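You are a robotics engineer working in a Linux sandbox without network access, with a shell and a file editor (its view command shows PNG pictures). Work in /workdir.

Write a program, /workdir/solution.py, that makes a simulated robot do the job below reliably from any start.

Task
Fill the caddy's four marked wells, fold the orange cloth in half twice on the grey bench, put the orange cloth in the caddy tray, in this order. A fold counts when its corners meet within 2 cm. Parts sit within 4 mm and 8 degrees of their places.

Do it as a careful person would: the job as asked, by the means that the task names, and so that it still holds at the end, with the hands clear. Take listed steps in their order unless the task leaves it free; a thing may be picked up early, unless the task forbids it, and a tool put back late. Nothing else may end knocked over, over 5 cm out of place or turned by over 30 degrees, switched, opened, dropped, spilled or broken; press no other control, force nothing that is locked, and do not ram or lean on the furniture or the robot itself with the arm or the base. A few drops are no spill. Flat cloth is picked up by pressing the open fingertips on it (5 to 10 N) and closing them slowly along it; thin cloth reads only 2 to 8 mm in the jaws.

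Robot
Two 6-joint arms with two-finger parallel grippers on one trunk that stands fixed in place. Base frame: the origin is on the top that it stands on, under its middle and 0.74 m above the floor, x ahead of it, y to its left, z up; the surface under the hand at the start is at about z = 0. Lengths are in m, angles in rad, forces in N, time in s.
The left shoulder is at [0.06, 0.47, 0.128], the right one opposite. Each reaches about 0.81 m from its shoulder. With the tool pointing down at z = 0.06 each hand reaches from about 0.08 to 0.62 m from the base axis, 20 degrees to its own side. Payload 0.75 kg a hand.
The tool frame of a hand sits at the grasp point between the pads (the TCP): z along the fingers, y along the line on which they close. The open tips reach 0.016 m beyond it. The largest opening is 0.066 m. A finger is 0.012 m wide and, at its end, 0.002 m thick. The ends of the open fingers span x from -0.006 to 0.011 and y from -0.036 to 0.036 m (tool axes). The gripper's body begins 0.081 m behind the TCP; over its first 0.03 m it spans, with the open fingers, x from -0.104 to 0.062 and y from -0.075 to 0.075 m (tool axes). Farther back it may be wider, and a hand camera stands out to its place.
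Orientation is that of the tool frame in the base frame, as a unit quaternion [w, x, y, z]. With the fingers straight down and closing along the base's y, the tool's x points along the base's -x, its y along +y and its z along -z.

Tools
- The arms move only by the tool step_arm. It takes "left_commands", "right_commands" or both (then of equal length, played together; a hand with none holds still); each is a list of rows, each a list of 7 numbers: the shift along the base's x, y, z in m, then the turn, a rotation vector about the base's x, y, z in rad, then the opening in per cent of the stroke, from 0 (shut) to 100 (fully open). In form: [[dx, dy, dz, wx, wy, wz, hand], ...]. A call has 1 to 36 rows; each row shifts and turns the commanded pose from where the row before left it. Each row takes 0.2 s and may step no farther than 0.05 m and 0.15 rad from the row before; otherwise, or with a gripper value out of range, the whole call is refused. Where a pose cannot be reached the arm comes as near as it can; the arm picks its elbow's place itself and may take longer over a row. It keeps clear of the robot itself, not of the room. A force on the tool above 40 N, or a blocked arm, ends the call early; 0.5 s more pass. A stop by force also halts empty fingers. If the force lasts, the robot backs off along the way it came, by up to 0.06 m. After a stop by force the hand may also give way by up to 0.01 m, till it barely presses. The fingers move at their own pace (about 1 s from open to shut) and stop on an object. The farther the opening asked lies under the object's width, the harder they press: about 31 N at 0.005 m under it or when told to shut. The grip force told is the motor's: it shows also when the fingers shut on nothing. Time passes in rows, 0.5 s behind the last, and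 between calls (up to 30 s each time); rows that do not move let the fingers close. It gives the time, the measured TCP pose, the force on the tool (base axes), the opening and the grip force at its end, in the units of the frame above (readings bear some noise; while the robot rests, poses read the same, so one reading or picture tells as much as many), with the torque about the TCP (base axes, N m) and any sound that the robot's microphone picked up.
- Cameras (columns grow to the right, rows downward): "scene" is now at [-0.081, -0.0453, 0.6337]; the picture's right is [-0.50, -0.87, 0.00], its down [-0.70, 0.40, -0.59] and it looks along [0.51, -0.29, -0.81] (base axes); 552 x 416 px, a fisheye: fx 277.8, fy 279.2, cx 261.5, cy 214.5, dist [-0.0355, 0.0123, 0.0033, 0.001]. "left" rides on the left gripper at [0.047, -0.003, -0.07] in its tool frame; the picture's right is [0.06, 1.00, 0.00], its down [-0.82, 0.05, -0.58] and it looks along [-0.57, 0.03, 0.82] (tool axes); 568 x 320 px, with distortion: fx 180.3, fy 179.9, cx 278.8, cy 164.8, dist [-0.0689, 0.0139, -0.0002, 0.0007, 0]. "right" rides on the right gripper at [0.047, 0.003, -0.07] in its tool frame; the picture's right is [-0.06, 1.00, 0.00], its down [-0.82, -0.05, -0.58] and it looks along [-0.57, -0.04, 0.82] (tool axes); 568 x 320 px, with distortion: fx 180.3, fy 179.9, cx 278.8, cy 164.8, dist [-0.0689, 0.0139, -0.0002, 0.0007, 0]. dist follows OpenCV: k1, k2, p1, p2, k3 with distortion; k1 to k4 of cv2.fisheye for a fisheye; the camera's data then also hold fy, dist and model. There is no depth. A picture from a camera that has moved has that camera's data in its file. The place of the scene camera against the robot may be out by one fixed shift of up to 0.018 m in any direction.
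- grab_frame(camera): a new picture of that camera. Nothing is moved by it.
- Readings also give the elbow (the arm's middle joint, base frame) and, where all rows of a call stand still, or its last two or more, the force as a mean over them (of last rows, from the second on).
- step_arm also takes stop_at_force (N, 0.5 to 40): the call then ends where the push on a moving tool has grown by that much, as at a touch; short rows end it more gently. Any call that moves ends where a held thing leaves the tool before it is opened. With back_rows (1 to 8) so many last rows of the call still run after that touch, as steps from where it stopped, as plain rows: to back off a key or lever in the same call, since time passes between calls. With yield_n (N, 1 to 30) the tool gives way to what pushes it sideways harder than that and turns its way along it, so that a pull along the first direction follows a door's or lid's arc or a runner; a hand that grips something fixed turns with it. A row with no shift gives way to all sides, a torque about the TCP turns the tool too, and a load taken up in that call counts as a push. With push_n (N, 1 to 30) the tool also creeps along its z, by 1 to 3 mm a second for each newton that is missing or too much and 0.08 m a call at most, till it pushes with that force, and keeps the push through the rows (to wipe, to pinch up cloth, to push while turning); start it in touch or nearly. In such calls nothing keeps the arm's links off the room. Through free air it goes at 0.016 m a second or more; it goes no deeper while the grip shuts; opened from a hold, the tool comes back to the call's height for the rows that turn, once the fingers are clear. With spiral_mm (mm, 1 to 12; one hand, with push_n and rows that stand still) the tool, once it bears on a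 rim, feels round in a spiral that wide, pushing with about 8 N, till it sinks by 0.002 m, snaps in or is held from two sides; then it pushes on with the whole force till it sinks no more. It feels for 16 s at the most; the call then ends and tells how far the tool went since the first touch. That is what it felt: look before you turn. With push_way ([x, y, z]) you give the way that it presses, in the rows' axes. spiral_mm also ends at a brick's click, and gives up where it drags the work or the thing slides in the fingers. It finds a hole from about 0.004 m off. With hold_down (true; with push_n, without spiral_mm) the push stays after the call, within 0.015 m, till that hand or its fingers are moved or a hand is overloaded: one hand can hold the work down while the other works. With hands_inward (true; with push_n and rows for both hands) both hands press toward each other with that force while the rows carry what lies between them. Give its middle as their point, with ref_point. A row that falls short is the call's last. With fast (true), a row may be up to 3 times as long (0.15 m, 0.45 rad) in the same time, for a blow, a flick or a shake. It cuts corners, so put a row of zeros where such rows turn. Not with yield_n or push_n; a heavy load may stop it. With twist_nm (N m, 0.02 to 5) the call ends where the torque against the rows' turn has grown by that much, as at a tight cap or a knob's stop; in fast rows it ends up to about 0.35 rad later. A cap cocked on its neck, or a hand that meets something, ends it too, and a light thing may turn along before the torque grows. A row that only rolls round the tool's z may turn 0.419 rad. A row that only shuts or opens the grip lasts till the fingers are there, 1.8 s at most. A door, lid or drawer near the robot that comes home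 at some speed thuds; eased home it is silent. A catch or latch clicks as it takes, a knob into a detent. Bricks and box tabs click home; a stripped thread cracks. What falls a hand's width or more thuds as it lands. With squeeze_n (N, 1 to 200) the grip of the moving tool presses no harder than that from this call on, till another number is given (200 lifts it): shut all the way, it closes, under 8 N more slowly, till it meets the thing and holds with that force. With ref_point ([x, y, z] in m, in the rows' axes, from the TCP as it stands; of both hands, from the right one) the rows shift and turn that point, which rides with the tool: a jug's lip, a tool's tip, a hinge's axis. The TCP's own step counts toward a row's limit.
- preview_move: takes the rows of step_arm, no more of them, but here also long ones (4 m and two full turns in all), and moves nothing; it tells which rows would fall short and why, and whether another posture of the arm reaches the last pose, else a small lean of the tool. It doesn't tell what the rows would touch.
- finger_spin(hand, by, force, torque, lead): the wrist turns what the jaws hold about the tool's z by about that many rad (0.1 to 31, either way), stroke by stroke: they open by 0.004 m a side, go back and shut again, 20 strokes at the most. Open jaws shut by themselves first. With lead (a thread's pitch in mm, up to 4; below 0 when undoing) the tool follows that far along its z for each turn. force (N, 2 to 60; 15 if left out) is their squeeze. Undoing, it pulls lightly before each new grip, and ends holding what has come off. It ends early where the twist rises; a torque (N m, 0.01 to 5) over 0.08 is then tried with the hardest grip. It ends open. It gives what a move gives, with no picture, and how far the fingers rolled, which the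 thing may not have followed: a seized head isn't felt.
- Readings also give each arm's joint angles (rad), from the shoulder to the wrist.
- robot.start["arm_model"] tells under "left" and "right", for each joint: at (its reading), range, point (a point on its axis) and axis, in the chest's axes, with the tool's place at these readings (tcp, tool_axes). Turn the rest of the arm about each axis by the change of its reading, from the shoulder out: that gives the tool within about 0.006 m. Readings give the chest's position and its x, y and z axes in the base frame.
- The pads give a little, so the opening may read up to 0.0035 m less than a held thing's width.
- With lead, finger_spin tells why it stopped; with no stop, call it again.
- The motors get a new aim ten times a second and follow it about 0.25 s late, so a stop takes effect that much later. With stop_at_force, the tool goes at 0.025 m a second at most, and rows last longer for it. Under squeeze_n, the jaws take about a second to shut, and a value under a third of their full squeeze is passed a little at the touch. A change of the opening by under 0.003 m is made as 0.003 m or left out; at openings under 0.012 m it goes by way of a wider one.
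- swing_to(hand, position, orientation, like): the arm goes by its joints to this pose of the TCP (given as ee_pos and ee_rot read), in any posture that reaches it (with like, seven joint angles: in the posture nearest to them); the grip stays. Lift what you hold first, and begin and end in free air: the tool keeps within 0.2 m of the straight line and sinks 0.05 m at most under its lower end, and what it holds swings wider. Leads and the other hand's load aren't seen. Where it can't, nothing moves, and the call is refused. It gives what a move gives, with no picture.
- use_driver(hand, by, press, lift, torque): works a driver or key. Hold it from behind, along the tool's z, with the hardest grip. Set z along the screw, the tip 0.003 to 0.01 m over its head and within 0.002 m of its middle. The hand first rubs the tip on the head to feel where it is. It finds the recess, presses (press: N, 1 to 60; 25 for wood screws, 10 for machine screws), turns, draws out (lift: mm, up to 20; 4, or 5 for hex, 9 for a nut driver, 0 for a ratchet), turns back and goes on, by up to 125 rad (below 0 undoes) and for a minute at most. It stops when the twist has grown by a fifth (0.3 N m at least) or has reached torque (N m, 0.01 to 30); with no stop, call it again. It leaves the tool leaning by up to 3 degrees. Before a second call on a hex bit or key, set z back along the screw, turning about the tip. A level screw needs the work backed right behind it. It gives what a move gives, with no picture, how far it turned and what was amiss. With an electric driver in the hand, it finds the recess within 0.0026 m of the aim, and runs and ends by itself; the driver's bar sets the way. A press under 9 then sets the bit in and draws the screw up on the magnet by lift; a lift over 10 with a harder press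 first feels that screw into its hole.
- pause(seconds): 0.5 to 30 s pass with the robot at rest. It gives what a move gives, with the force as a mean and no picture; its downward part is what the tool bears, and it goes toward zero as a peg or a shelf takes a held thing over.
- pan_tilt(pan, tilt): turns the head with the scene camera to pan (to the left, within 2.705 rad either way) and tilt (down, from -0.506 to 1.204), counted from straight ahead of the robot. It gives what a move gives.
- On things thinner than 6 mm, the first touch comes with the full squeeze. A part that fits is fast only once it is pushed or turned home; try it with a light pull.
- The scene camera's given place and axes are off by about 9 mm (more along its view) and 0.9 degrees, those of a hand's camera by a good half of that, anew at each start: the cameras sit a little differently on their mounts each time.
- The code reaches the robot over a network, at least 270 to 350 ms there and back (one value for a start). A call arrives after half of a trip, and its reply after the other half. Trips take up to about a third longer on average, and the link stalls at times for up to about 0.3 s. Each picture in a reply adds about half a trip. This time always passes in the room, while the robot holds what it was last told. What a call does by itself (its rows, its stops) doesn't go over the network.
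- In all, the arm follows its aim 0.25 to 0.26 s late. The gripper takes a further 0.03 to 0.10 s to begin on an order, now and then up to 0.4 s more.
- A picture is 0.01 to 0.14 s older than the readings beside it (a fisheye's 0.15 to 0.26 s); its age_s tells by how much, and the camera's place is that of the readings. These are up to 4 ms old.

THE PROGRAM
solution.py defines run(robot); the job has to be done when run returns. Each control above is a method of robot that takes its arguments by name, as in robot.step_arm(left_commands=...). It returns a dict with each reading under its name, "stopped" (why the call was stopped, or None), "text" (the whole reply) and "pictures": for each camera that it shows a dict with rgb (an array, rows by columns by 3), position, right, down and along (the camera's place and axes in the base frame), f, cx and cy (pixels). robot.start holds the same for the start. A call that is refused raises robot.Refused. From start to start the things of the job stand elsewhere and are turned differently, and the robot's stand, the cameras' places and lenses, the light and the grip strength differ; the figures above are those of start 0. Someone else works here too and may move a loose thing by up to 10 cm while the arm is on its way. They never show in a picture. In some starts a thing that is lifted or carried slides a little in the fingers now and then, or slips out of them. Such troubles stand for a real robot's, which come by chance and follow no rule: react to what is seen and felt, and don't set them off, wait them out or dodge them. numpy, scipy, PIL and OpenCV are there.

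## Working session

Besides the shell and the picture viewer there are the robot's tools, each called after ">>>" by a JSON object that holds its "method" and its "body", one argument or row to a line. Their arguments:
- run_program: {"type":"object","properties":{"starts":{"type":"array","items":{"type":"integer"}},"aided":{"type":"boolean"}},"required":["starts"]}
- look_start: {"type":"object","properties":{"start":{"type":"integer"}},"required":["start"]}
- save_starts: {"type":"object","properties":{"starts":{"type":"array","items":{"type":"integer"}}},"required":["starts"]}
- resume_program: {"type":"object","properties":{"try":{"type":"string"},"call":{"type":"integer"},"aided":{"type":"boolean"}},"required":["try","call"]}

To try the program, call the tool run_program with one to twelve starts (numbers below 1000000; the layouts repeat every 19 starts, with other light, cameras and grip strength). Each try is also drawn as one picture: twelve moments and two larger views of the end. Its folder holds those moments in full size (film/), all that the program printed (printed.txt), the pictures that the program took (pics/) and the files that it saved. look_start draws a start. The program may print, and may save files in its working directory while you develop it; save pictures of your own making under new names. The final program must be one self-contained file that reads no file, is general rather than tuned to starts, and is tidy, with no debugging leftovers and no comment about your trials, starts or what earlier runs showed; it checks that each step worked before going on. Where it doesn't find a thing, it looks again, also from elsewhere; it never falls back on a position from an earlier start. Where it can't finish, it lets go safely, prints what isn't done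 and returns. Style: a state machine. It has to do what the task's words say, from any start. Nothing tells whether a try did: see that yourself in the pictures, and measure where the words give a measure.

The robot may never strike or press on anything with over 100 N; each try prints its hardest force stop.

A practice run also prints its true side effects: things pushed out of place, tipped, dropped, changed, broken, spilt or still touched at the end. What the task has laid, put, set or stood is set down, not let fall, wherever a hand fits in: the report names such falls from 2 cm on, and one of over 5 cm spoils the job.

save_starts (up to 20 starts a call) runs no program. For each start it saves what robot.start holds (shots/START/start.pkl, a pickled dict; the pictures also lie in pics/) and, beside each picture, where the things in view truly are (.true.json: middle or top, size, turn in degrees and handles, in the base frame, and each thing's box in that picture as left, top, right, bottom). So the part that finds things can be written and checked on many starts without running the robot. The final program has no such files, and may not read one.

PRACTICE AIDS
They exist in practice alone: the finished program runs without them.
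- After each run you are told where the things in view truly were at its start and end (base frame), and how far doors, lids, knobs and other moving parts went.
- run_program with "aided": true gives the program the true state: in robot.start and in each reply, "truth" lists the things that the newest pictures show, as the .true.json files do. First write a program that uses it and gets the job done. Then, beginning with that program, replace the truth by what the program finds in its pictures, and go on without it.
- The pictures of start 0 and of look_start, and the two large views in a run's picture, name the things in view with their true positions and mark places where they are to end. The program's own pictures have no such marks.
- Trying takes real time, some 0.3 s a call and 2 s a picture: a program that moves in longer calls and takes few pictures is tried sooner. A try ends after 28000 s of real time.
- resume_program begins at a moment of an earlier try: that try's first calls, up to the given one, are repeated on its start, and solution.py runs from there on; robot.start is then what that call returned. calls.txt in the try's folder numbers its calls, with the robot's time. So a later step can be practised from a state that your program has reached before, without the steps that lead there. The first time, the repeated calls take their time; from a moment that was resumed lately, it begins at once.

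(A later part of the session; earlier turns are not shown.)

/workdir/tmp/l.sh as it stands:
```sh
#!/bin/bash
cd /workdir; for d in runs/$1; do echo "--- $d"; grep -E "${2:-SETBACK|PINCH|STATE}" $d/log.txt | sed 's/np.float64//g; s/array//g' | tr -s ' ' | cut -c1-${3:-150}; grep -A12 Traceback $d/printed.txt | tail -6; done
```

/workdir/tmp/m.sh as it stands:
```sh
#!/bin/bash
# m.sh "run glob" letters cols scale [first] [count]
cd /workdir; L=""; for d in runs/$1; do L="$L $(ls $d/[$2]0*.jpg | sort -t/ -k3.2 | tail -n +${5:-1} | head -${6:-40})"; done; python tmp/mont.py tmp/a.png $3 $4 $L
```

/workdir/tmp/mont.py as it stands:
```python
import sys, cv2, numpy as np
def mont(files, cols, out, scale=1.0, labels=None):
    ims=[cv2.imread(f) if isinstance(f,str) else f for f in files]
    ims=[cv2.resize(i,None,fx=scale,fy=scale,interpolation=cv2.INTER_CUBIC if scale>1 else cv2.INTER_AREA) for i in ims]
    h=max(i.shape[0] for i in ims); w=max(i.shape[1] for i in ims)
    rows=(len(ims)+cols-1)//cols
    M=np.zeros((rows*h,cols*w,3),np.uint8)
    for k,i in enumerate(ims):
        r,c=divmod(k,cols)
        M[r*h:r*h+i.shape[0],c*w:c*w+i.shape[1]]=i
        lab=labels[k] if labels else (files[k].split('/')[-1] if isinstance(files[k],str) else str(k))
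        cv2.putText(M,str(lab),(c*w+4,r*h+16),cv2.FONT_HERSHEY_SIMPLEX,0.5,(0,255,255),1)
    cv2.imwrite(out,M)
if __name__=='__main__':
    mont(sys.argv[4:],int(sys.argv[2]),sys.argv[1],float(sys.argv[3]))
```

```bash
cd /workdir && tmp/l.sh '038*' "STATE|cost|COST|TURN|closed|HOLD|PINCH|LOWER|SETB|STOP|tips|T |AREA|BARE|UNDONE|CARRY|targets" 200; tmp/m.sh '038*' swv 4 0.66
```

```text
--- runs/038_start7
#3 == STATE begin 482.4 None
#5 == STATE survey_cloth 485.3 None
#7 AREA 0.49 1 [(2, 121), (0, 276), (1, 127), (2, 293)] [(0.4, 91), (3.3, -87)]
#7 T survey 0.49 0.018 [252 206 3] [251 205 1] [526 214 6] [520 213 11] meet [2, 7]
#7 == STATE judge_strip 487.1 None
#7 FLIPCOST inf [0.2602 0.1359 0. ] [0.9993 0.0361 0. ]
#7 == STATE turn_strip 487.1 None
#7 TURN -2 [0.3976 0.1409 0. ] [0.3275 0.105 0. ]
#7 costs [(64.9), (1.1)]
#13 == STATE survey_cloth 503.0 None
#16 AREA 0.49 1 [(2, 124), (1, 279), (0, 128), (1, 293)] [(0.6, 93), (2.7, -86)]
#16 T survey 0.5 0.017 [179 169 3] [179 169 1] [456 183 5] [450 183 10] meet [2, 7]
#16 == STATE judge_strip 508.9 None
#16 FLIPCOST 0.39088086777517395 [0.1908 0.0978 0. ] [0.9982 0.06 0. ]
#16 == STATE flip_strip 508.9 None
#22 T before 0.5 0.017 [179 169 3] [179 169 1] [456 183 5] [450 183 10] meet [2, 7]
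#27 closed left [-2.4 25. 0.9] 0.0073
#27 closed right [ -3.8 -22.5 2.6] 0.0076
#28 T peeled 0.43 0.044 [236 177 38] [237 168 30] [473 182 5] [468 182 10] meet [7, 12]
#28 PINCH 72 {'left': (0.024850798657823688), 'right': (0.027119169491519254)}
#28 HOLD left 0.0029 32.7 (1, ([-1, 15, 2]))
#28 HOLD right 0.0076 28.1 (1, ([ 0, 100, 12]))
#29 BARE 0.0 0.9423076923076923
#30 T short 0.25 0.06 [401 181 54] [402 173 46] [473 182 5] [468 182 10] meet [7, 11]
#30 HOLD left 0.0029 32.7 (1, ([ 0, 14, 4]))
#30 HOLD right 0.0076 27.8 (1, ([-9, 93, 6]))
#32 LOWER 121 [((0.85), (2, ([ 0, -1, 5]))), ((0.43), (2, ([ -3, 120, 5])))]
#32 == STATE close_fold 533.5 None
#32 targets [([0.4725, 0.1826, 0. ]), ([0.4764, 0.0622, 0. ])] 0.068553334520682
#33 T down 0.24 0.038 [437 180 32] [438 171 24] [474 182 5] [469 183 11] meet [7, 12, 35, 38, 42, 45]
#33 tips [([0.4382, 0.1571, 0.0201]), ([0.4423, 0.0895, 0.0213])] [0.0029, 0.0078]
#34 T opened 0.24 0.039 [435 178 34] [436 172 28] [474 182 5] [469 184 11] meet [8, 8, 39, 41, 45, 48]
#35 T wiped 0.26 0.024 [481 187 15] [464 183 16] [474 183 1] [469 188 5] meet [8, 13, 15, 16, 17, 18]
#38 T FOLD2 0.26 0.024 [481 187 16] [464 183 16] [474 183 1] [469 188 5] meet [8, 13, 16, 17, 17, 18]
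#38 == STATE survey_cloth 540.9 None
#41 AREA 0.27 2 [(3, 118), (1, 142), (1, 143), (2, 159)] []
#41 T survey 0.26 0.024 [481 187 16] [464 183 16] [474 183 1] [469 188 5] meet [8, 13, 16, 17, 17, 18]
#41 == STATE judge_square 547.9 None
#41 == STATE turn_square 547.9 None
#41 TURN 82 [0.4194 0.1158 0. ] [0.5851 0.0841 0. ]
#41 cost left 0.8
#47 == STATE survey_cloth 563.1 None
#50 AREA 0.27 2 [(1, 140), (2, 130), (1, 135), (1, 147)] []
#50 T survey 0.26 0.021 [521 154 16] [520 137 16] [523 147 1] [517 142 5] meet [8, 12, 16, 16, 17, 18]
#50 == STATE judge_square 568.9 None
#50 == STATE carry_cloth 568.9 None
#50 CARRY [ 0.5607 -0.1543 0. ] [-0.0712 -0.9975 -0. ] inf -1.5707963267948966 -0.4
#52 T before 0.26 0.021 [521 154 16] [520 137 16] [523 147 1] [517 142 5] meet [8, 12, 16, 16, 17, 18]
#55 closed right [ 4. -1.3 0.4] 0.0084
#56 HOLD right 0.008 26.3 (1, ([-66, 107, 11]))
#57 T carry 0.21 0.069 [500 79 22] [500 58 18] [501 77 1] [495 72 7] meet [9, 17, 18, 21, 21, 25]
#58 T carry 0.2 0.081 [488 -53 32] [490 -70 23] [488 -49 7] [484 -52 14] meet [8, 18, 19, 21, 25, 26]
#59 T carry 0.23 0.065 [486 -95 29] [ 486 -114 22] [485 -94 7] [481 -96 13] meet [7, 16, 20, 20, 22, 25]
#60 T carry 0.22 0.068 [486 -97 29] [ 487 -117 22] [485 -96 7] [481 -98 13] meet [7, 16, 21, 21, 22, 25]
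#65 T END 0.25 0.029 [485 -97 29] [ 486 -116 22] [485 -96 6] [481 -98 13] meet [8, 16, 20, 20, 23, 25]
```

View /workdir/tmp/a.png

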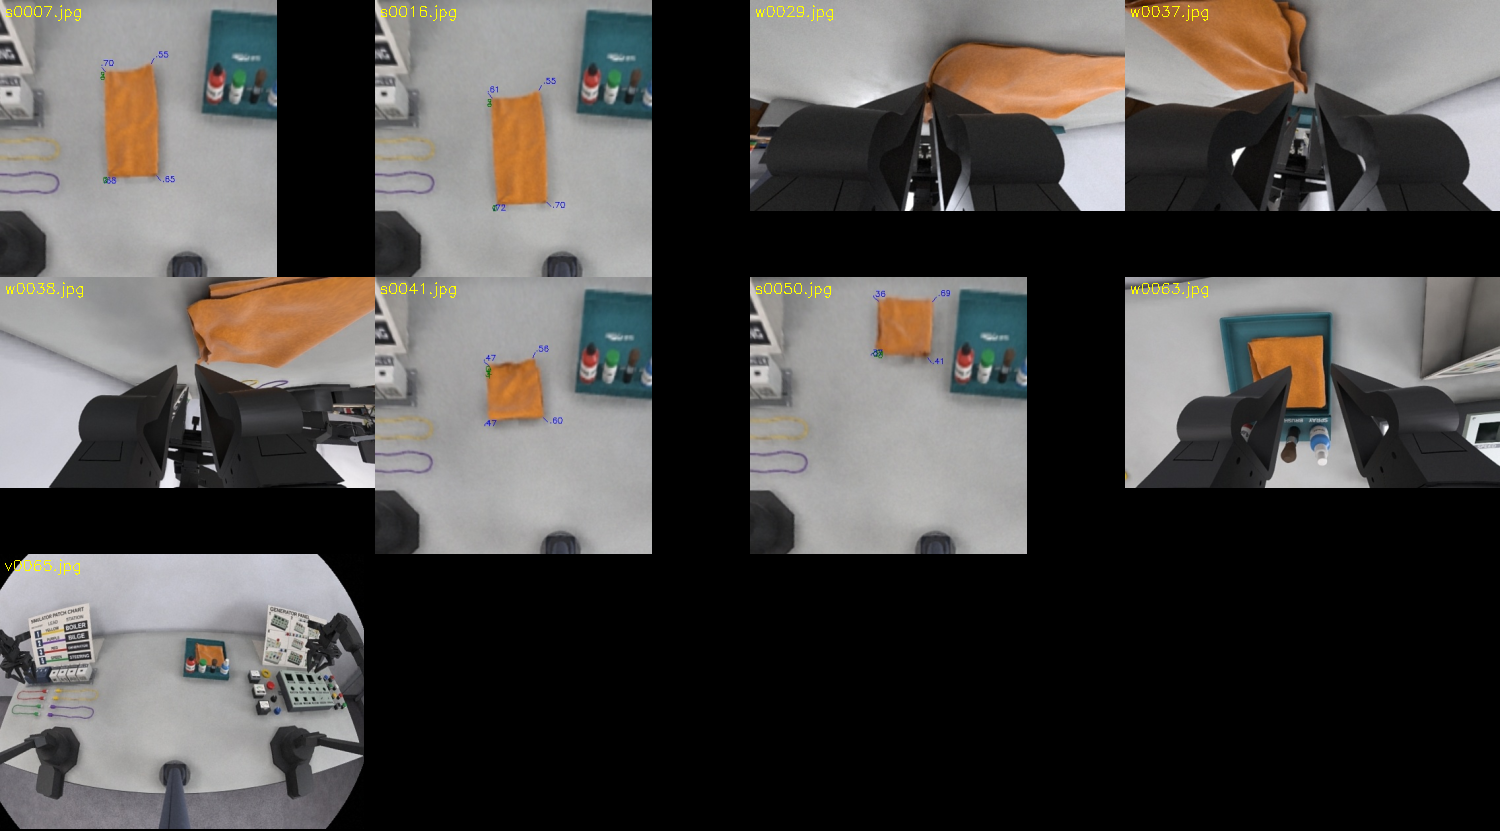

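```bash
cd /workdir; ls; ls dev tmp; wc -l dev/*.py; cat dev/build.sh
```

```text
dev
dev_021
dev_026
old
pics
runs
shots
solution.py
start0
tmp
dev:
build.sh
e1.py
e2.py
lib0.py
p1_base.py
p2_vision.py
p3_arms.py
p4_parts.py
p5_cloth.py
p7_dbg.py
p8_job.py
p9_fold.py
x_cr.py
x_drop.py
x_edge.py
x_flip.py
x_fold.py
x_lay.py
x_pinch.py
x_rel.py
x_res.py

tmp:
S.pkl
a.png
after.py
arm.py
b.png
c0000.jpg
cadcal.py
col.py
ds.py
e.py
ed.py
fing.py
fing2.py
j1.py
j2.py
l.sh
lag.npy
last.sh
ld.py
log.txt
m.sh
mont.py
o.txt
off.py
q.py
raw.py
rect.py
rel.sh
rounds.py
s.sh
scene_ds.pkl
t1.py
t2.py
t3.py
t4.py
tr.py
v.py
x_v.py
    28 dev/e1.py
    33 dev/e2.py
   116 dev/lib0.py
   230 dev/p1_base.py
   338 dev/p2_vision.py
   207 dev/p3_arms.py
    68 dev/p4_parts.py
   182 dev/p5_cloth.py
    46 dev/p7_dbg.py
   424 dev/p8_job.py
   457 dev/p9_fold.py
    42 dev/x_cr.py
    15 dev/x_drop.py
    65 dev/x_edge.py
    87 dev/x_flip.py
   223 dev/x_fold.py
    26 dev/x_lay.py
    63 dev/x_pinch.py
    56 dev/x_rel.py
     9 dev/x_res.py
  2715 total
#!/bin/bash
# build.sh [final]
cd /workdir
if [ "$1" = final ]; then for f in dev/p[1-9]_*.py; do case $f in *dbg*) continue;; esac; grep -v '  #D$' $f; [ $f != dev/p8_job.py ] && echo; done > solution.py
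else for f in dev/p[1-9]_*.py $1; do cat $f; echo; done > solution.py; fi
python -c "import solution" && wc -l solution.py
```

```bash
cd /workdir; cat dev/p9_fold.py
```

```text
# ---------------------------------------------------------------- the cloth's part of the job

AHEAD, LEFT = way(0.0), way(np.pi / 2)
NEAR, FAR = 0.15, 0.62      # the ends of the lane along which the cloth is worked
# Ways of the fingertips that hold the cloth, as x and height: to hang it up, to lay its lower half down
# away from the robot, to come back over that half, and to lay all of it down toward the robot.
HANG = ((0.19, 0.31), (0.19, 0.29))
TRAIL = ((0.19, 0.27), (0.25, 0.24), (0.34, 0.215), (0.44, 0.125), (0.47, 0.11))
RETURN = ((0.43, 0.125), (0.385, 0.095), (0.36, 0.05))
SPREAD = ((0.54, 0.31), (0.54, 0.27), (0.42, 0.22), (0.28, 0.07))
# The arc that takes one end of the strip over to the other, as the share of the way and the height.
FLIP = np.array([(0.15, 0.056), (0.31, 0.088), (0.52, 0.1), (0.76, 0.088), (0.89, 0.06), (0.94, 0.04)])
CLOSING = np.linspace(JAWS, 0.0, 9)[1:]     # the openings of a pinch, row by row
CLOTH_TRIES = 24

Hold = namedtuple("Hold", "origin along span")          # both hands hold an edge across a track, that far apart
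Lead = namedtuple("Lead", "edge goal facing depth")     # to bring the edge of a folded cloth to a goal, facing a way


class Job(Wells):

    def __init__(self, robot):
        super().__init__(robot)
        self.tilts = {hand: [] for hand in HANDS}
        self.drift = np.zeros(3)        # where the hands find the cloth against where the scene camera has it
        self.lane = None
        self.outline = self.plans = self.lead = self.hold = self.insets = self.targets = None
        self.way_back = None            # the state that lays the held cloth down again after a setback
        self.creases = []               # for each fold made, the way that its crease faces
        self.drags = []                 # from where to where corners have been dragged since the cloth was lifted

    # ------------------------------------------------------------ seeing the cloth

    def see_cloth(self):
        """Takes the cloth's outline from the scene camera, and finds the strip of bench that has most room for it."""
        view = self.overview()
        self.map_clutter(view, but_cloth=True)
        view.free = ~np.any([part.cover(view, pose, 0.01) for part, pose in self.parts.items()], 0)
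        view.origin = view.origin + self.drift
        self.outline = Outline(view, np.array([0.36, 0.12, 0.0]), 0.36, 0.002)
        show(self.outline, self.outline.corners(), name="s")  #D
        self.clutter[:, :2] += self.drift[:2]
        self.place_caddy(Caddy(self.caddy.origin + self.drift, self.caddy.axes))
        obstacles = self.obstacles()
        beside = obstacles[(obstacles[:, 0] > 0.15) & (obstacles[:, 0] < 0.54)]
        ys = np.arange(0.0, 0.17, 0.005)
        room = (np.abs(beside[:, 1] - ys[:, None]) - beside[:, 2]).min(1)
        self.lane = ys[np.argmax(np.minimum(room, 0.2) - 0.01 * ys)]
        log("lane", self.lane, room.max(), self.drift)  #D

    def see_corner(self, hand, corner, reach):
        """The corner as a hand's camera shows it, within reach of where it was expected."""
        outline = Outline(self.arms.look(hand), corner.tip, 0.11, 0.001)
        found = outline.corners(0.035) if corner.score > VAGUE else [
            corner._replace(tip=point) for point in outline.points[outline.seen]]
        found = [c for c in found if np.linalg.norm(c.tip - corner.tip) < reach and c.inward @ corner.inward > 0.7]
        show(outline, found[:3], [corner.tip], "h")  #D
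        if not found:
            raise Setback("the cloth's corner is not where it was")
        return max(found, key=lambda c: c.score - np.linalg.norm(c.tip - corner.tip) / reach)

    def sight(self, plans):
        """Looks at each hand's corner from two heights. How the corner seems to shift tells how the hand truly leans."""
        arms, sighted = self.arms, {}
        self.reach_for({hand: (pinch_at(plan)[0] + 0.1 * plan.axes[:, 2] / plan.axes[2, 2], plan.axes)
                        for hand, plan in plans.items()}, STROKE)
        far = {hand: plan._replace(corner=self.see_corner(hand, plan.corner, 0.05)) for hand, plan in plans.items()}
        heights = {hand: arms.pose[hand][0][2] for hand in plans}
        arms.move({hand: [(pinch_at(plan)[0] + 0.025 * UP, plan.axes)] for hand, plan in far.items()}, 0.025, 1.0)
        for hand, (cost, before, axes) in far.items():
            corner = self.see_corner(hand, before, 0.02)
            slope = (before.tip - corner.tip) / (heights[hand] - arms.pose[hand][0][2])
            across = axes[:, 1] @ turn(outward(hand, corner.tip) * UP)
            if min(before.score, corner.score) > 0.4 and np.linalg.norm(slope) < 0.15:
                self.tilts[hand].append((across, slope @ axes[:, 1]))
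            tilt = self.tilt(hand, corner.tip, axes)
            log("corner", hand, round(before.score, 2), round(corner.score, 2), corner.tip, "off", (1000 * (corner.tip - plans[hand].corner.tip)).round(), "vis %.1f used %.1f" % (np.degrees(slope @ axes[:, 1]), np.degrees(tilt @ axes[:, 1])), "true", near_truth(corner.tip))  #D
            corner = corner._replace(tip=corner.tip - 0.025 * tilt)
            sighted[hand] = Pinch(cost, corner, turn(np.cross(tilt, UP)) @ axes)
        self.drift += 0.5 * np.mean([sighted[hand].corner.tip - plans[hand].corner.tip for hand in plans], 0)
        return sighted

    def tilt(self, hand, point, axes):
        """How a hand truly leans along the line of its jaws, from its sightings; later ones count more."""
        rows = np.array([np.r_[across[:2], slope] for across, slope in self.tilts[hand]]).reshape(-1, 3)
        rows = np.vstack([rows * 0.7 ** np.arange(len(rows))[::-1, None], 0.15 * np.eye(2, 3)])
        across = axes[:, 1] @ turn(outward(hand, point) * UP)
        return np.linalg.lstsq(rows[:, :2], rows[:, 2], rcond=None)[0] @ across[:2] * axes[:, 1]

    def see_targets(self, forward):
        """Finds the corners of the lower half, which lie a little ahead of the hands, for them to be met."""
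        self.targets = {}
        for hand in HANDS:
            tip, inside = level(self.arms.point(hand, TIP)), facing(self.arms.pose[hand][1])
            guess = Corner(1.0, tip + 0.05 * forward - self.insets[hand] * inside, unit(inside - forward))
            self.targets[hand] = self.see_corner(hand, guess, 0.06)
        span = np.linalg.norm(self.targets["left"].tip - self.targets["right"].tip)
        log("LOWER", round(1000 * span), [(round(c.score, 2), near_truth(c.tip)) for c in self.targets.values()])  #D
        leeway = min(0.011 + 0.005 * self.tries["lift"], 0.03) if not self.creases else 0.035
        if abs(span - SIDE / 2 ** len(self.creases)) > leeway:
            raise Setback("the lower half's corners do not lie flat")

    # ------------------------------------------------------------ handling the cloth

    def reach_for(self, goals, opening):
        """Takes each hand, its jaws that far open, to a pose over whatever stands between."""
        paths = {}
        for hand, goal in goals.items():
            self.arms.opening[hand] = opening
            poses = route(hand, self.arms.pose[hand], goal, hand_points(STROKE), self.obstacles())
            paths[hand] = poses + poses[-1:] * (4 - len(poses))
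        self.arms.move(paths, 0.045)

    def slide(self, paths, force):
        """Presses the fingertips on the cloth at each path's first pose and draws it along through the others."""
        arms = self.arms
        arms.move({hand: [(poses[0][0] + 0.009 * UP, poses[0][1])] for hand, poses in paths.items()}, 0.02, 1.0)
        arms.touch(paths, force)
        arms.move({hand: [(level(point, arms.aim[hand][0][2]), axes) for point, axes in poses[1:]]
                   for hand, poses in paths.items()}, 0.015, 0.0, push_n=force, push_way=[0, 0, -1])
        arms.aim.update({hand: arms.pose[hand] for hand in paths})
        arms.shift({hand: 0.08 * UP for hand in paths}, 0.03)

    def pinch(self, poses, advances):
        """Gathers the cloth between the fingertips, while each hand advances by so much."""
        arms = self.arms
        goals = {hand: tcp + 0.007 * UP for hand, (tcp, _) in poses.items()}
        arms.opening.update({hand: JAWS for hand in poses})
        arms.move({hand: [(goals[hand], axes)] for hand, (_, axes) in poses.items()}, 0.01, 1.0)
        arms.settle(goals, np.zeros(3), np.array([0.003, 0.003, 0.006]))
        arms.touch(poses, 7)
        for hand in poses: log("touch", hand, (1000 * (arms.pose[hand][0] - poses[hand][0]) @ poses[hand][1]).round(1))  #D
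        for _ in range(4):
            ramp = CLOSING[CLOSING < max(0.004, min(map(arms.gap, poses)) - 0.003)]
            try:
                arms.press({hand: ramp for hand in poses}, 7, shifts={
                    hand: np.tile(advance / len(CLOSING), (len(ramp), 1)) for hand, advance in advances.items()})
                break
            except Setback:
                pass
        for hand in poses: log("closed", hand, (1000 * (arms.pose[hand][0] - poses[hand][0]) @ poses[hand][1]).round(1), arms.gap(hand))  #D

    def pinch_edge(self):
        """Pinches both ends of the planned edge and peels it off the bench; gives the pinches and their spots."""
        arms, plans = self.arms, self.sight(self.plans)
        T("before")  #D
        self.pinch({hand: pinch_at(plan, self.bite + 0.005 * self.tries["layer"]) for hand, plan in plans.items()},
                   {hand: JAWS / 2 * sweep_of(plan) for hand, plan in plans.items()})
        spots = {hand: level(arms.point(hand, TIP)) for hand in HANDS}
        self.insets = {hand: (spots[hand] - plan.corner.tip) @ facing(plan.axes) for hand, plan in plans.items()}
        arms.shift({hand: 0.035 * UP + 0.03 * sweep_of(plan) for hand, plan in plans.items()}, 0.015)
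        T("peeled"); log("PINCH", round(1000 * np.linalg.norm(spots["left"] - spots["right"])), self.insets)  #D
        return plans, spots["left"], spots["right"]

    def check_hold(self, hands):
        for hand in hands: log("HOLD", hand, self.arms.gap(hand), self.arms.squeeze(hand), near_truth(self.arms.point(hand, TIP)))  #D
        if not all(self.arms.gap(hand) > 0.0006 and self.arms.squeeze(hand) > 2.5 for hand in hands):
            raise Setback("the cloth is not in the fingers")

    def check_bare(self, hand, plan):
        """Looks whether a layer has stayed behind where a corner was taken up."""
        view = self.arms.look(hand)
        snap(view, "w")  #D
        spots = view.project([plan.corner.tip + a * sweep_of(plan) + b * facing(plan.axes)
                              for a, b in product(np.linspace(0.0, 0.035, 8), np.linspace(0.0, 0.06, 13))])
        log("BARE", view.holds(view.mask("orange") & view.free, spots).mean(), view.holds(view.free, spots).mean())  #D
        if view.holds(view.mask("orange") & view.free, spots).mean() > 0.1:
            self.tries["layer"] += 1
            raise Setback("a layer of the cloth has stayed behind")

    def carry_edge(self, stations, step, **options):
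        """Takes the edge that both hands hold along its track, through stations of distance and height."""
        origin, along, span = self.hold
        poses = [abreast(origin + distance * along + height * UP, along, span) for distance, height in stations]
        self.arms.move({hand: [pose[hand] for pose in poses] for hand in HANDS}, step, **options)

    def lay_edge(self, distance, sense):
        """Lowers the held edge there and lets it unroll from the fingers, along the track or against it."""
        arms, forward, height = self.arms, sense * self.hold.along, self.low + 0.007 * len(self.creases)
        self.carry_edge([(distance - sense * 0.008, 0.04), (distance, height)], 0.01, trust=1.0)
        arms.settle({hand: arms.aim[hand][0] for hand in HANDS}, np.zeros(3), np.array([0.002, 0.002, 0.004]))
        T("down"); log("  tips", [arms.point(h, TIP) for h in HANDS], [arms.gap(h) for h in HANDS])  #D
        self.way_back = None
        gap, wipe = self.release[len(self.creases)]
        arms.opening.update({hand: gap for hand in HANDS})
        arms.shift({hand: 0 * UP for hand in HANDS}) if gap < 0.02 else arms.shift({hand: gap / 2 * forward for hand in HANDS}, 0.006)
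        T("opened")  #D
        arms.shift({hand: wipe * forward - 0.004 * UP for hand in HANDS}, 0.01)
        T("wiped")  #D
        arms.shift({hand: 0.06 * UP for hand in HANDS}, 0.03)
        for h in HANDS: snap(arms.look(h), "w")  #D

    low, bite, unroll, release = 0.014, BITE, (0.03, 0.034), ((0.016, 0.045), (0.016, 0.045))

    # ------------------------------------------------------------ deciding what the cloth needs

    def survey_cloth(self):
        self.tries["cloth"] += 1
        self.see_cloth()
        log("AREA", round(self.outline.area / SIDE ** 2, 2), len(self.creases), [(round(s.flaw), round(1000 * s.span)) for s in self.outline.sides()], [(round(float(e.flaw), 1), round(np.degrees(bearing(e.out)))) for e in self.outline.hems(9)[:2]]); T("survey")  #D
        while self.creases and not self.outline.is_folded(len(self.creases)):
            log("UNDONE")  #D
            self.creases.pop()
        if self.tries["cloth"] > CLOTH_TRIES:
            return None
        return (self.judge_open, self.judge_strip, self.judge_square)[len(self.creases)]

    def judge_open(self):
        """A cloth that shows a whole side is taken up by it. Any other is dragged, or lifted by a part of a side."""
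        dragged = len(self.drags) >= (1 if self.tries["lift"] else 3)
        for edge in self.outline.hems() + (self.outline.stretches()[:3] if dragged else []):
            self.plans = pinch_pair(edge, self.obstacles())
            if self.plans:
                log("PAIR", round(edge.flaw, 1), round(1000 * edge.span), round(np.degrees(bearing(edge.out))), [(round(p.cost, 1), round(np.degrees(bearing(facing(p.axes)))), round(np.degrees(lean_of(p.axes)))) for p in self.plans.values()])  #D
                return self.lift_cloth
        return self.drag_cloth

    def judge_strip(self):
        """The strip is folded from the end that, facing the robot, has the first crease on the right."""
        sides, obstacles = self.outline.sides(), self.obstacles()
        end = max(sides, key=lambda side: side.out @ np.cross(self.creases[0], UP))
        along = unit(sides[[side is end for side in sides].index(True) - 2].middle - end.middle)
        self.lead = Lead(end._replace(out=-along), None, -AHEAD, SIDE)
        log("FLIPCOST", flip_cost(end.middle, along, obstacles), end.middle, along)  #D
        if along[0] > 0.85 and flip_cost(end.middle, along, obstacles) < 6:
            poses = abreast(end.middle, along, 0.085)
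            self.plans = {hand: Pinch(0.0, corner, poses[hand][1]) for hand, corner in zip(HANDS, (end.left, end.right))}
            return self.flip_strip
        goals = np.array([[x, self.lane - y, 0.0] for y in (0.0, 0.03, 0.06) for x in np.arange(0.11, 0.3, 0.01)])
        costs = np.minimum([flip_cost(goal, AHEAD, obstacles) for goal in goals], 10).reshape(3, -1)
        self.lead = self.lead._replace(goal=goals[gaussian_filter1d(costs, 2.0, mode="constant", cval=10).argmin()])
        return self.turn_strip

    def judge_square(self):
        """The folded cloth is brought up beside the tray, its last crease first."""
        edge = max(self.outline.sides(), key=lambda side: side.out @ self.creases[1])
        pull = self.caddy.axes[:, 0] * -np.sign(self.caddy.axes[1, 0])
        self.lead = Lead(edge, level(self.caddy.at(Caddy.TRAY)) - 0.17 * pull, pull, SIDE / 2)
        ready = edge.out @ pull > 0.95 and np.linalg.norm(edge.middle - self.lead.goal) < 0.04
        return self.carry_cloth if ready else self.turn_square

    # ------------------------------------------------------------ opening the cloth

    def drag_cloth(self):
        """Drags a corner along the bench to an end of the lane, which draws the cloth open."""
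        arms, hand, middle, options = self.arms, "left", self.outline.middle, []
        ends = [corner.tip for hem in self.outline.hems() for corner in (hem.left, hem.right)]
        for corner, far in product(self.outline.corners(), (False, True)):
            goal = np.array([FAR, self.lane, 0.0] if far else [NEAR, min(self.lane, 0.06), 0.0])
            gain = np.linalg.norm(goal - middle) - np.linalg.norm(corner.tip - middle)
            out = unit(corner.tip - middle) @ unit(goal - middle)
            useful = not self.drags if far else any(np.allclose(corner.tip, end) for end in ends)
            repeats = sum(np.linalg.norm(np.r_[corner.tip, goal] - drag) < 0.05 for drag in self.drags)
            cost = 2 * (1 - out) ** 2 - 5 * corner.score - 50 * min(gain, 0.15) - 4 * useful + 4 * repeats
            options.append((cost, corner, goal))
        _, corner, goal = min(options, key=first)
        self.drags.append(np.r_[corner.tip, goal])
        log("DRAG", round(corner.score, 2), corner.tip, goal)  #D
        plan = Pinch(0.0, corner, tool_axes(outward(hand, corner.tip)))
        try:
            plan = self.sight({hand: plan})[hand]
        except Setback:
            pass
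        spot = plan.corner.tip + 0.018 * plan.corner.inward - plan.axes @ TIP
        arms.opening[hand] = 0.004
        arms.move({hand: [(spot + 0.05 * UP, plan.axes)]}, 0.02, 1.0, rest=4)
        self.slide({hand: [(spot, plan.axes), (goal, plan.axes)]}, 5)
        return self.survey_cloth

    def lift_cloth(self):
        """Takes the open cloth up by an edge, so that it hangs from both hands."""
        self.tries["lift"] += 1
        self.tries["lay"], self.drags = 0, []
        plans, left, right = self.pinch_edge()
        self.check_hold(HANDS)
        span, most = np.linalg.norm(left - right), SIDE - sum(self.insets.values()) - 0.004
        whole = span > most - 0.04 and min(plan.corner.score for plan in plans.values()) > VAGUE
        self.hold = Hold(self.lane * LEFT, AHEAD, min(span + 0.012 * whole, most))
        self.way_back = self.spread_cloth
        self.carry_edge([(np.clip((left + right)[0] / 2 + 0.06 * sweep_of(plans["left"])[0], 0.22, 0.45), 0.18)], 0.025)
        return self.lay_half if whole else self.spread_cloth

    def spread_cloth(self):
        """Lays all of the hanging cloth down toward the robot."""
        self.carry_edge([(self.arms.point("left", TIP)[0], 0.2), SPREAD[0]], 0.035, rest=6)
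        self.carry_edge(SPREAD[1:], 0.02)
        self.lay_edge(0.235, -1)
        return self.survey_cloth

    # ------------------------------------------------------------ folding

    def lay_half(self):
        """Lays the hanging cloth's lower half face down, and looks whether its corners have come to lie flat."""
        self.tries["lay"] += 1
        self.carry_edge(HANG, 0.035, rest=6)
        self.check_hold(HANDS)
        T("hang")  #D
        self.carry_edge(TRAIL + RETURN, 0.02)
        T("short")  #D
        self.check_hold(HANDS)
        try:
            self.see_targets(-AHEAD)
        except Setback:
            self.carry_edge(RETURN[::-1], 0.03)
            return self.lay_half if self.tries["lay"] < 2 else self.spread_cloth
        return self.close_fold

    def flip_strip(self):
        """Takes the near end of the strip over toward its far end."""
        end = self.lead.edge
        plans, left, right = self.pinch_edge()
        shift = np.mean([plans[hand].corner.tip - self.plans[hand].corner.tip for hand in HANDS], 0)
        whole_way = end.middle + shift - (SIDE - self.unroll[1]) * end.out - (left + right) / 2
        self.hold = Hold((left + right) / 2, unit(whole_way), np.linalg.norm(left - right))
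        self.way_back = self.unflip_strip
        self.check_hold(HANDS)
        self.check_bare("left", plans["left"])
        self.carry_edge(FLIP * [np.linalg.norm(whole_way), 1], 0.02)
        T("short")  #D
        self.check_hold(HANDS)
        self.see_targets(self.hold.along)
        return self.close_fold

    def unflip_strip(self):
        """Takes the strip's end back to where it lay."""
        come = (self.arms.point("left", TIP) - self.hold.origin) @ self.hold.along
        self.carry_edge([station for station in FLIP[::-1] * [0.21, 1] if station[0] < max(come, 0.04)], 0.02)
        self.lay_edge(-0.003, -1)
        return self.survey_cloth

    def close_fold(self):
        """Lays the held corners on those of the lower half. Of the strip's, the open ones count most."""
        across = unit(self.targets["left"].tip - self.targets["right"].tip)
        left = self.targets["left"].tip - self.insets["left"] * across
        right = self.targets["right"].tip + self.insets["right"] * across
        most = self.hold.span + 0.003 if self.creases else SIDE - sum(self.insets.values()) - 0.003
        span = np.clip(np.linalg.norm(left - right), self.hold.span - 0.003, most)
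        middle = left - span / 2 * across if self.creases else (left + right) / 2
        self.hold, sense = Hold(middle, np.cross(across, UP), span), 1 if self.creases else -1
        log("  targets", [c.tip for c in self.targets.values()], span)  #D
        self.lay_edge(-sense * self.unroll[len(self.creases)], sense)
        self.creases.append(-sense * self.hold.along)
        T("FOLD%d" % len(self.creases))  #D
        return self.survey_cloth

    # ------------------------------------------------------------ moving the folded cloth

    def course(self):
        """The places of the folded cloth's middle and the ways that its leading edge faces, from here to the goal."""
        edge, goal, facing_there, depth = self.lead
        angle, shares = np.clip(wrap(bearing(facing_there) - bearing(edge.out)), -1.9, 1.9), np.linspace(0, 1, 7)
        begin, end = edge.middle - depth / 2 * edge.out, goal - depth / 2 * facing_there
        log("TURN", round(np.degrees(angle)), begin, end)  #D
        self.creases = [turn(angle * UP) @ crease for crease in self.creases]
        return begin + np.outer(shares ** 1.5, end - begin), np.array([turn(s * angle * UP) @ edge.out for s in shares])

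    def press_path(self, hand, spots, outs):
        """The cost and poses of the best way for a hand to press on these spots, its jaws along these directions."""
        obstacles, options = self.obstacles(), []
        for flip, lean in product((np.pi / 2, -np.pi / 2), (0.0, 0.3, -0.3, 0.55, -0.55)):
            poses, costs = [], []
            for spot, out in zip(spots, outs):
                axes = tool_axes(bearing(out) + flip, lean)
                axes = turn(np.cross(self.tilt(hand, spot, axes), UP)) @ axes
                leant = within_reach(hand, spot - axes @ TIP, axes, 0.575)[1]
                poses.append((spot - leant @ TIP, leant))
                costs.append(min(room_cost(hand, *poses[-1], obstacles), 20) + 10 * np.linalg.norm(turn_between(axes, leant)))
            wraps = np.abs(np.diff([spin_of(hand, pose) for pose in poses])).max() > 3
            options.append((max(costs) + np.mean(costs) + 2 * lean ** 2 + 50 * wraps, poses))
        return min(options, key=first)

    def shove(self, paths, opening, force):
        self.reach_for({hand: (poses[0][0] + 0.06 * UP, poses[0][1]) for hand, poses in paths.items()}, opening)
        self.slide(paths, force)

    def turn_strip(self):
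        """Presses on the strip near both ends, and slides and turns it as a whole, keeping it taut."""
        (spots, outs), options = self.course(), []
        arms = np.linspace(0.092, 0.096, len(outs))[:, None] * outs
        for side in (1, -1):
            (left, right) = self.press_path("left", spots + side * arms, outs), self.press_path("right", spots - side * arms, outs)
            crossed = (side * outs[:, 1]).min() < -0.45 or not all(map(apart, left[1], right[1]))
            options.append((left[0] + right[0] + 50 * crossed, {"left": left[1], "right": right[1]}))
        log("  costs", [round(o[0], 1) for o in options])  #D
        self.shove(min(options, key=first)[1], 0.004, 6)
        return self.survey_cloth

    def turn_square(self):
        """Presses the open fingers on the middle of the folded cloth, and slides and turns it as a whole."""
        spots, outs = self.course()
        cost, poses, hand = min(((*self.press_path(hand, spots, outs), hand) for hand in HANDS), key=first)
        log("  cost", hand, round(cost, 1))  #D
        self.shove({hand: poses}, STROKE, 8)
        return self.survey_cloth

    def carry_cloth(self):
        """Pinches the folded cloth's spine and draws it over the tray's wall."""
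        arms, hand, edge, pull = self.arms, "right", self.lead.edge, self.lead.facing
        tray, obstacles = level(self.caddy.at(Caddy.TRAY)), self.obstacles()
        middle, end = edge.middle, tray + 0.06 * pull
        cost, flip, lean = min((2 * lean ** 2 + sum(
            room_cost(hand, spot - axes @ TIP, axes, obstacles[obstacles[:, 3] > 0.03]) for spot in (middle, end)), flip, lean)
            for flip, lean in product((np.pi / 2, -np.pi / 2), (0.0, 0.2, -0.2, 0.4, -0.4, 0.6))
            for axes in [tool_axes(bearing(pull) + flip, lean)])
        log("CARRY", tray, pull, cost, flip, lean)  #D
        axes = tool_axes(bearing(edge.out) + flip, lean)
        self.reach_for({hand: (middle + 0.08 * axes[:, 2] / axes[2, 2] - axes @ TIP, axes)}, STROKE)
        outline = Outline(arms.look(hand), middle, 0.16, 0.001)
        show(outline, outline.corners(), [middle], "h")  #D
        near = outline.points[outline.seen & (np.abs(np.cross(edge.out, outline.points - middle)[:, 2]) < 0.03)]
        middle = middle + ((near - middle) @ edge.out).max() * edge.out
        axes = turn(np.cross(self.tilt(hand, middle, axes), UP)) @ axes
        T("before")  #D
        self.pinch({hand: (middle - 0.012 * edge.out - axes @ TIP, axes)}, {})
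        arms.shift({hand: 0.035 * UP}, 0.015)
        self.check_hold([hand])
        axes = turn(wrap(bearing(pull) - bearing(edge.out)) * UP) @ axes
        for point in (tray - 0.12 * pull + 0.05 * UP, tray + 0.05 * UP, end + 0.035 * UP, end + 0.018 * UP):
            arms.move({hand: [(point - axes @ TIP, axes)]}, 0.012, 1.0)
            T("carry")  #D
        arms.grip({hand: 0.035}, 3)
        arms.shift({hand: 0.12 * UP}, 0.03)
        snap(arms.look(hand), "w")  #D
        self.park(); snap(arms.look("scene"), "v"); T("END")  #D
        return None

    # ------------------------------------------------------------ setbacks

    def free_cloth(self):
        """Lays down whatever of the cloth is still held, and lets go."""
        arms, way_back, self.way_back = self.arms, self.way_back, None
        if way_back:
            return way_back
        shut = [hand for hand in HANDS if arms.opening[hand] == 0]
        if shut:
            arms.move({hand: [(level(arms.pose[hand][0], 0.04), arms.pose[hand][1])] for hand in shut}, 0.02)
            arms.grip({hand: 0.03 for hand in shut}, 3)
        arms.shift({hand: 0.06 * UP for hand in HANDS}, 0.03)
        return self.survey_cloth

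    def run(self, state=None):
        state = state or self.survey
        began = time.time()  #D
        while state and self.tries["setback"] < 10:
            if time.time() - began > 2300 and state == self.survey_cloth: break  #D
            log("== STATE", state.__name__, self.arms.reply["t"], self.move and self.move.part.name)  #D
            try:
                state = state()
            except Setback as setback:
                log("SETBACK", setback)  #D
                self.tries["setback"] += 1
                state = self.free_cloth if self.tries["cloth"] else self.recover


def run(robot):
    robot = Spy(robot)  #D
    Job(robot).run()
```

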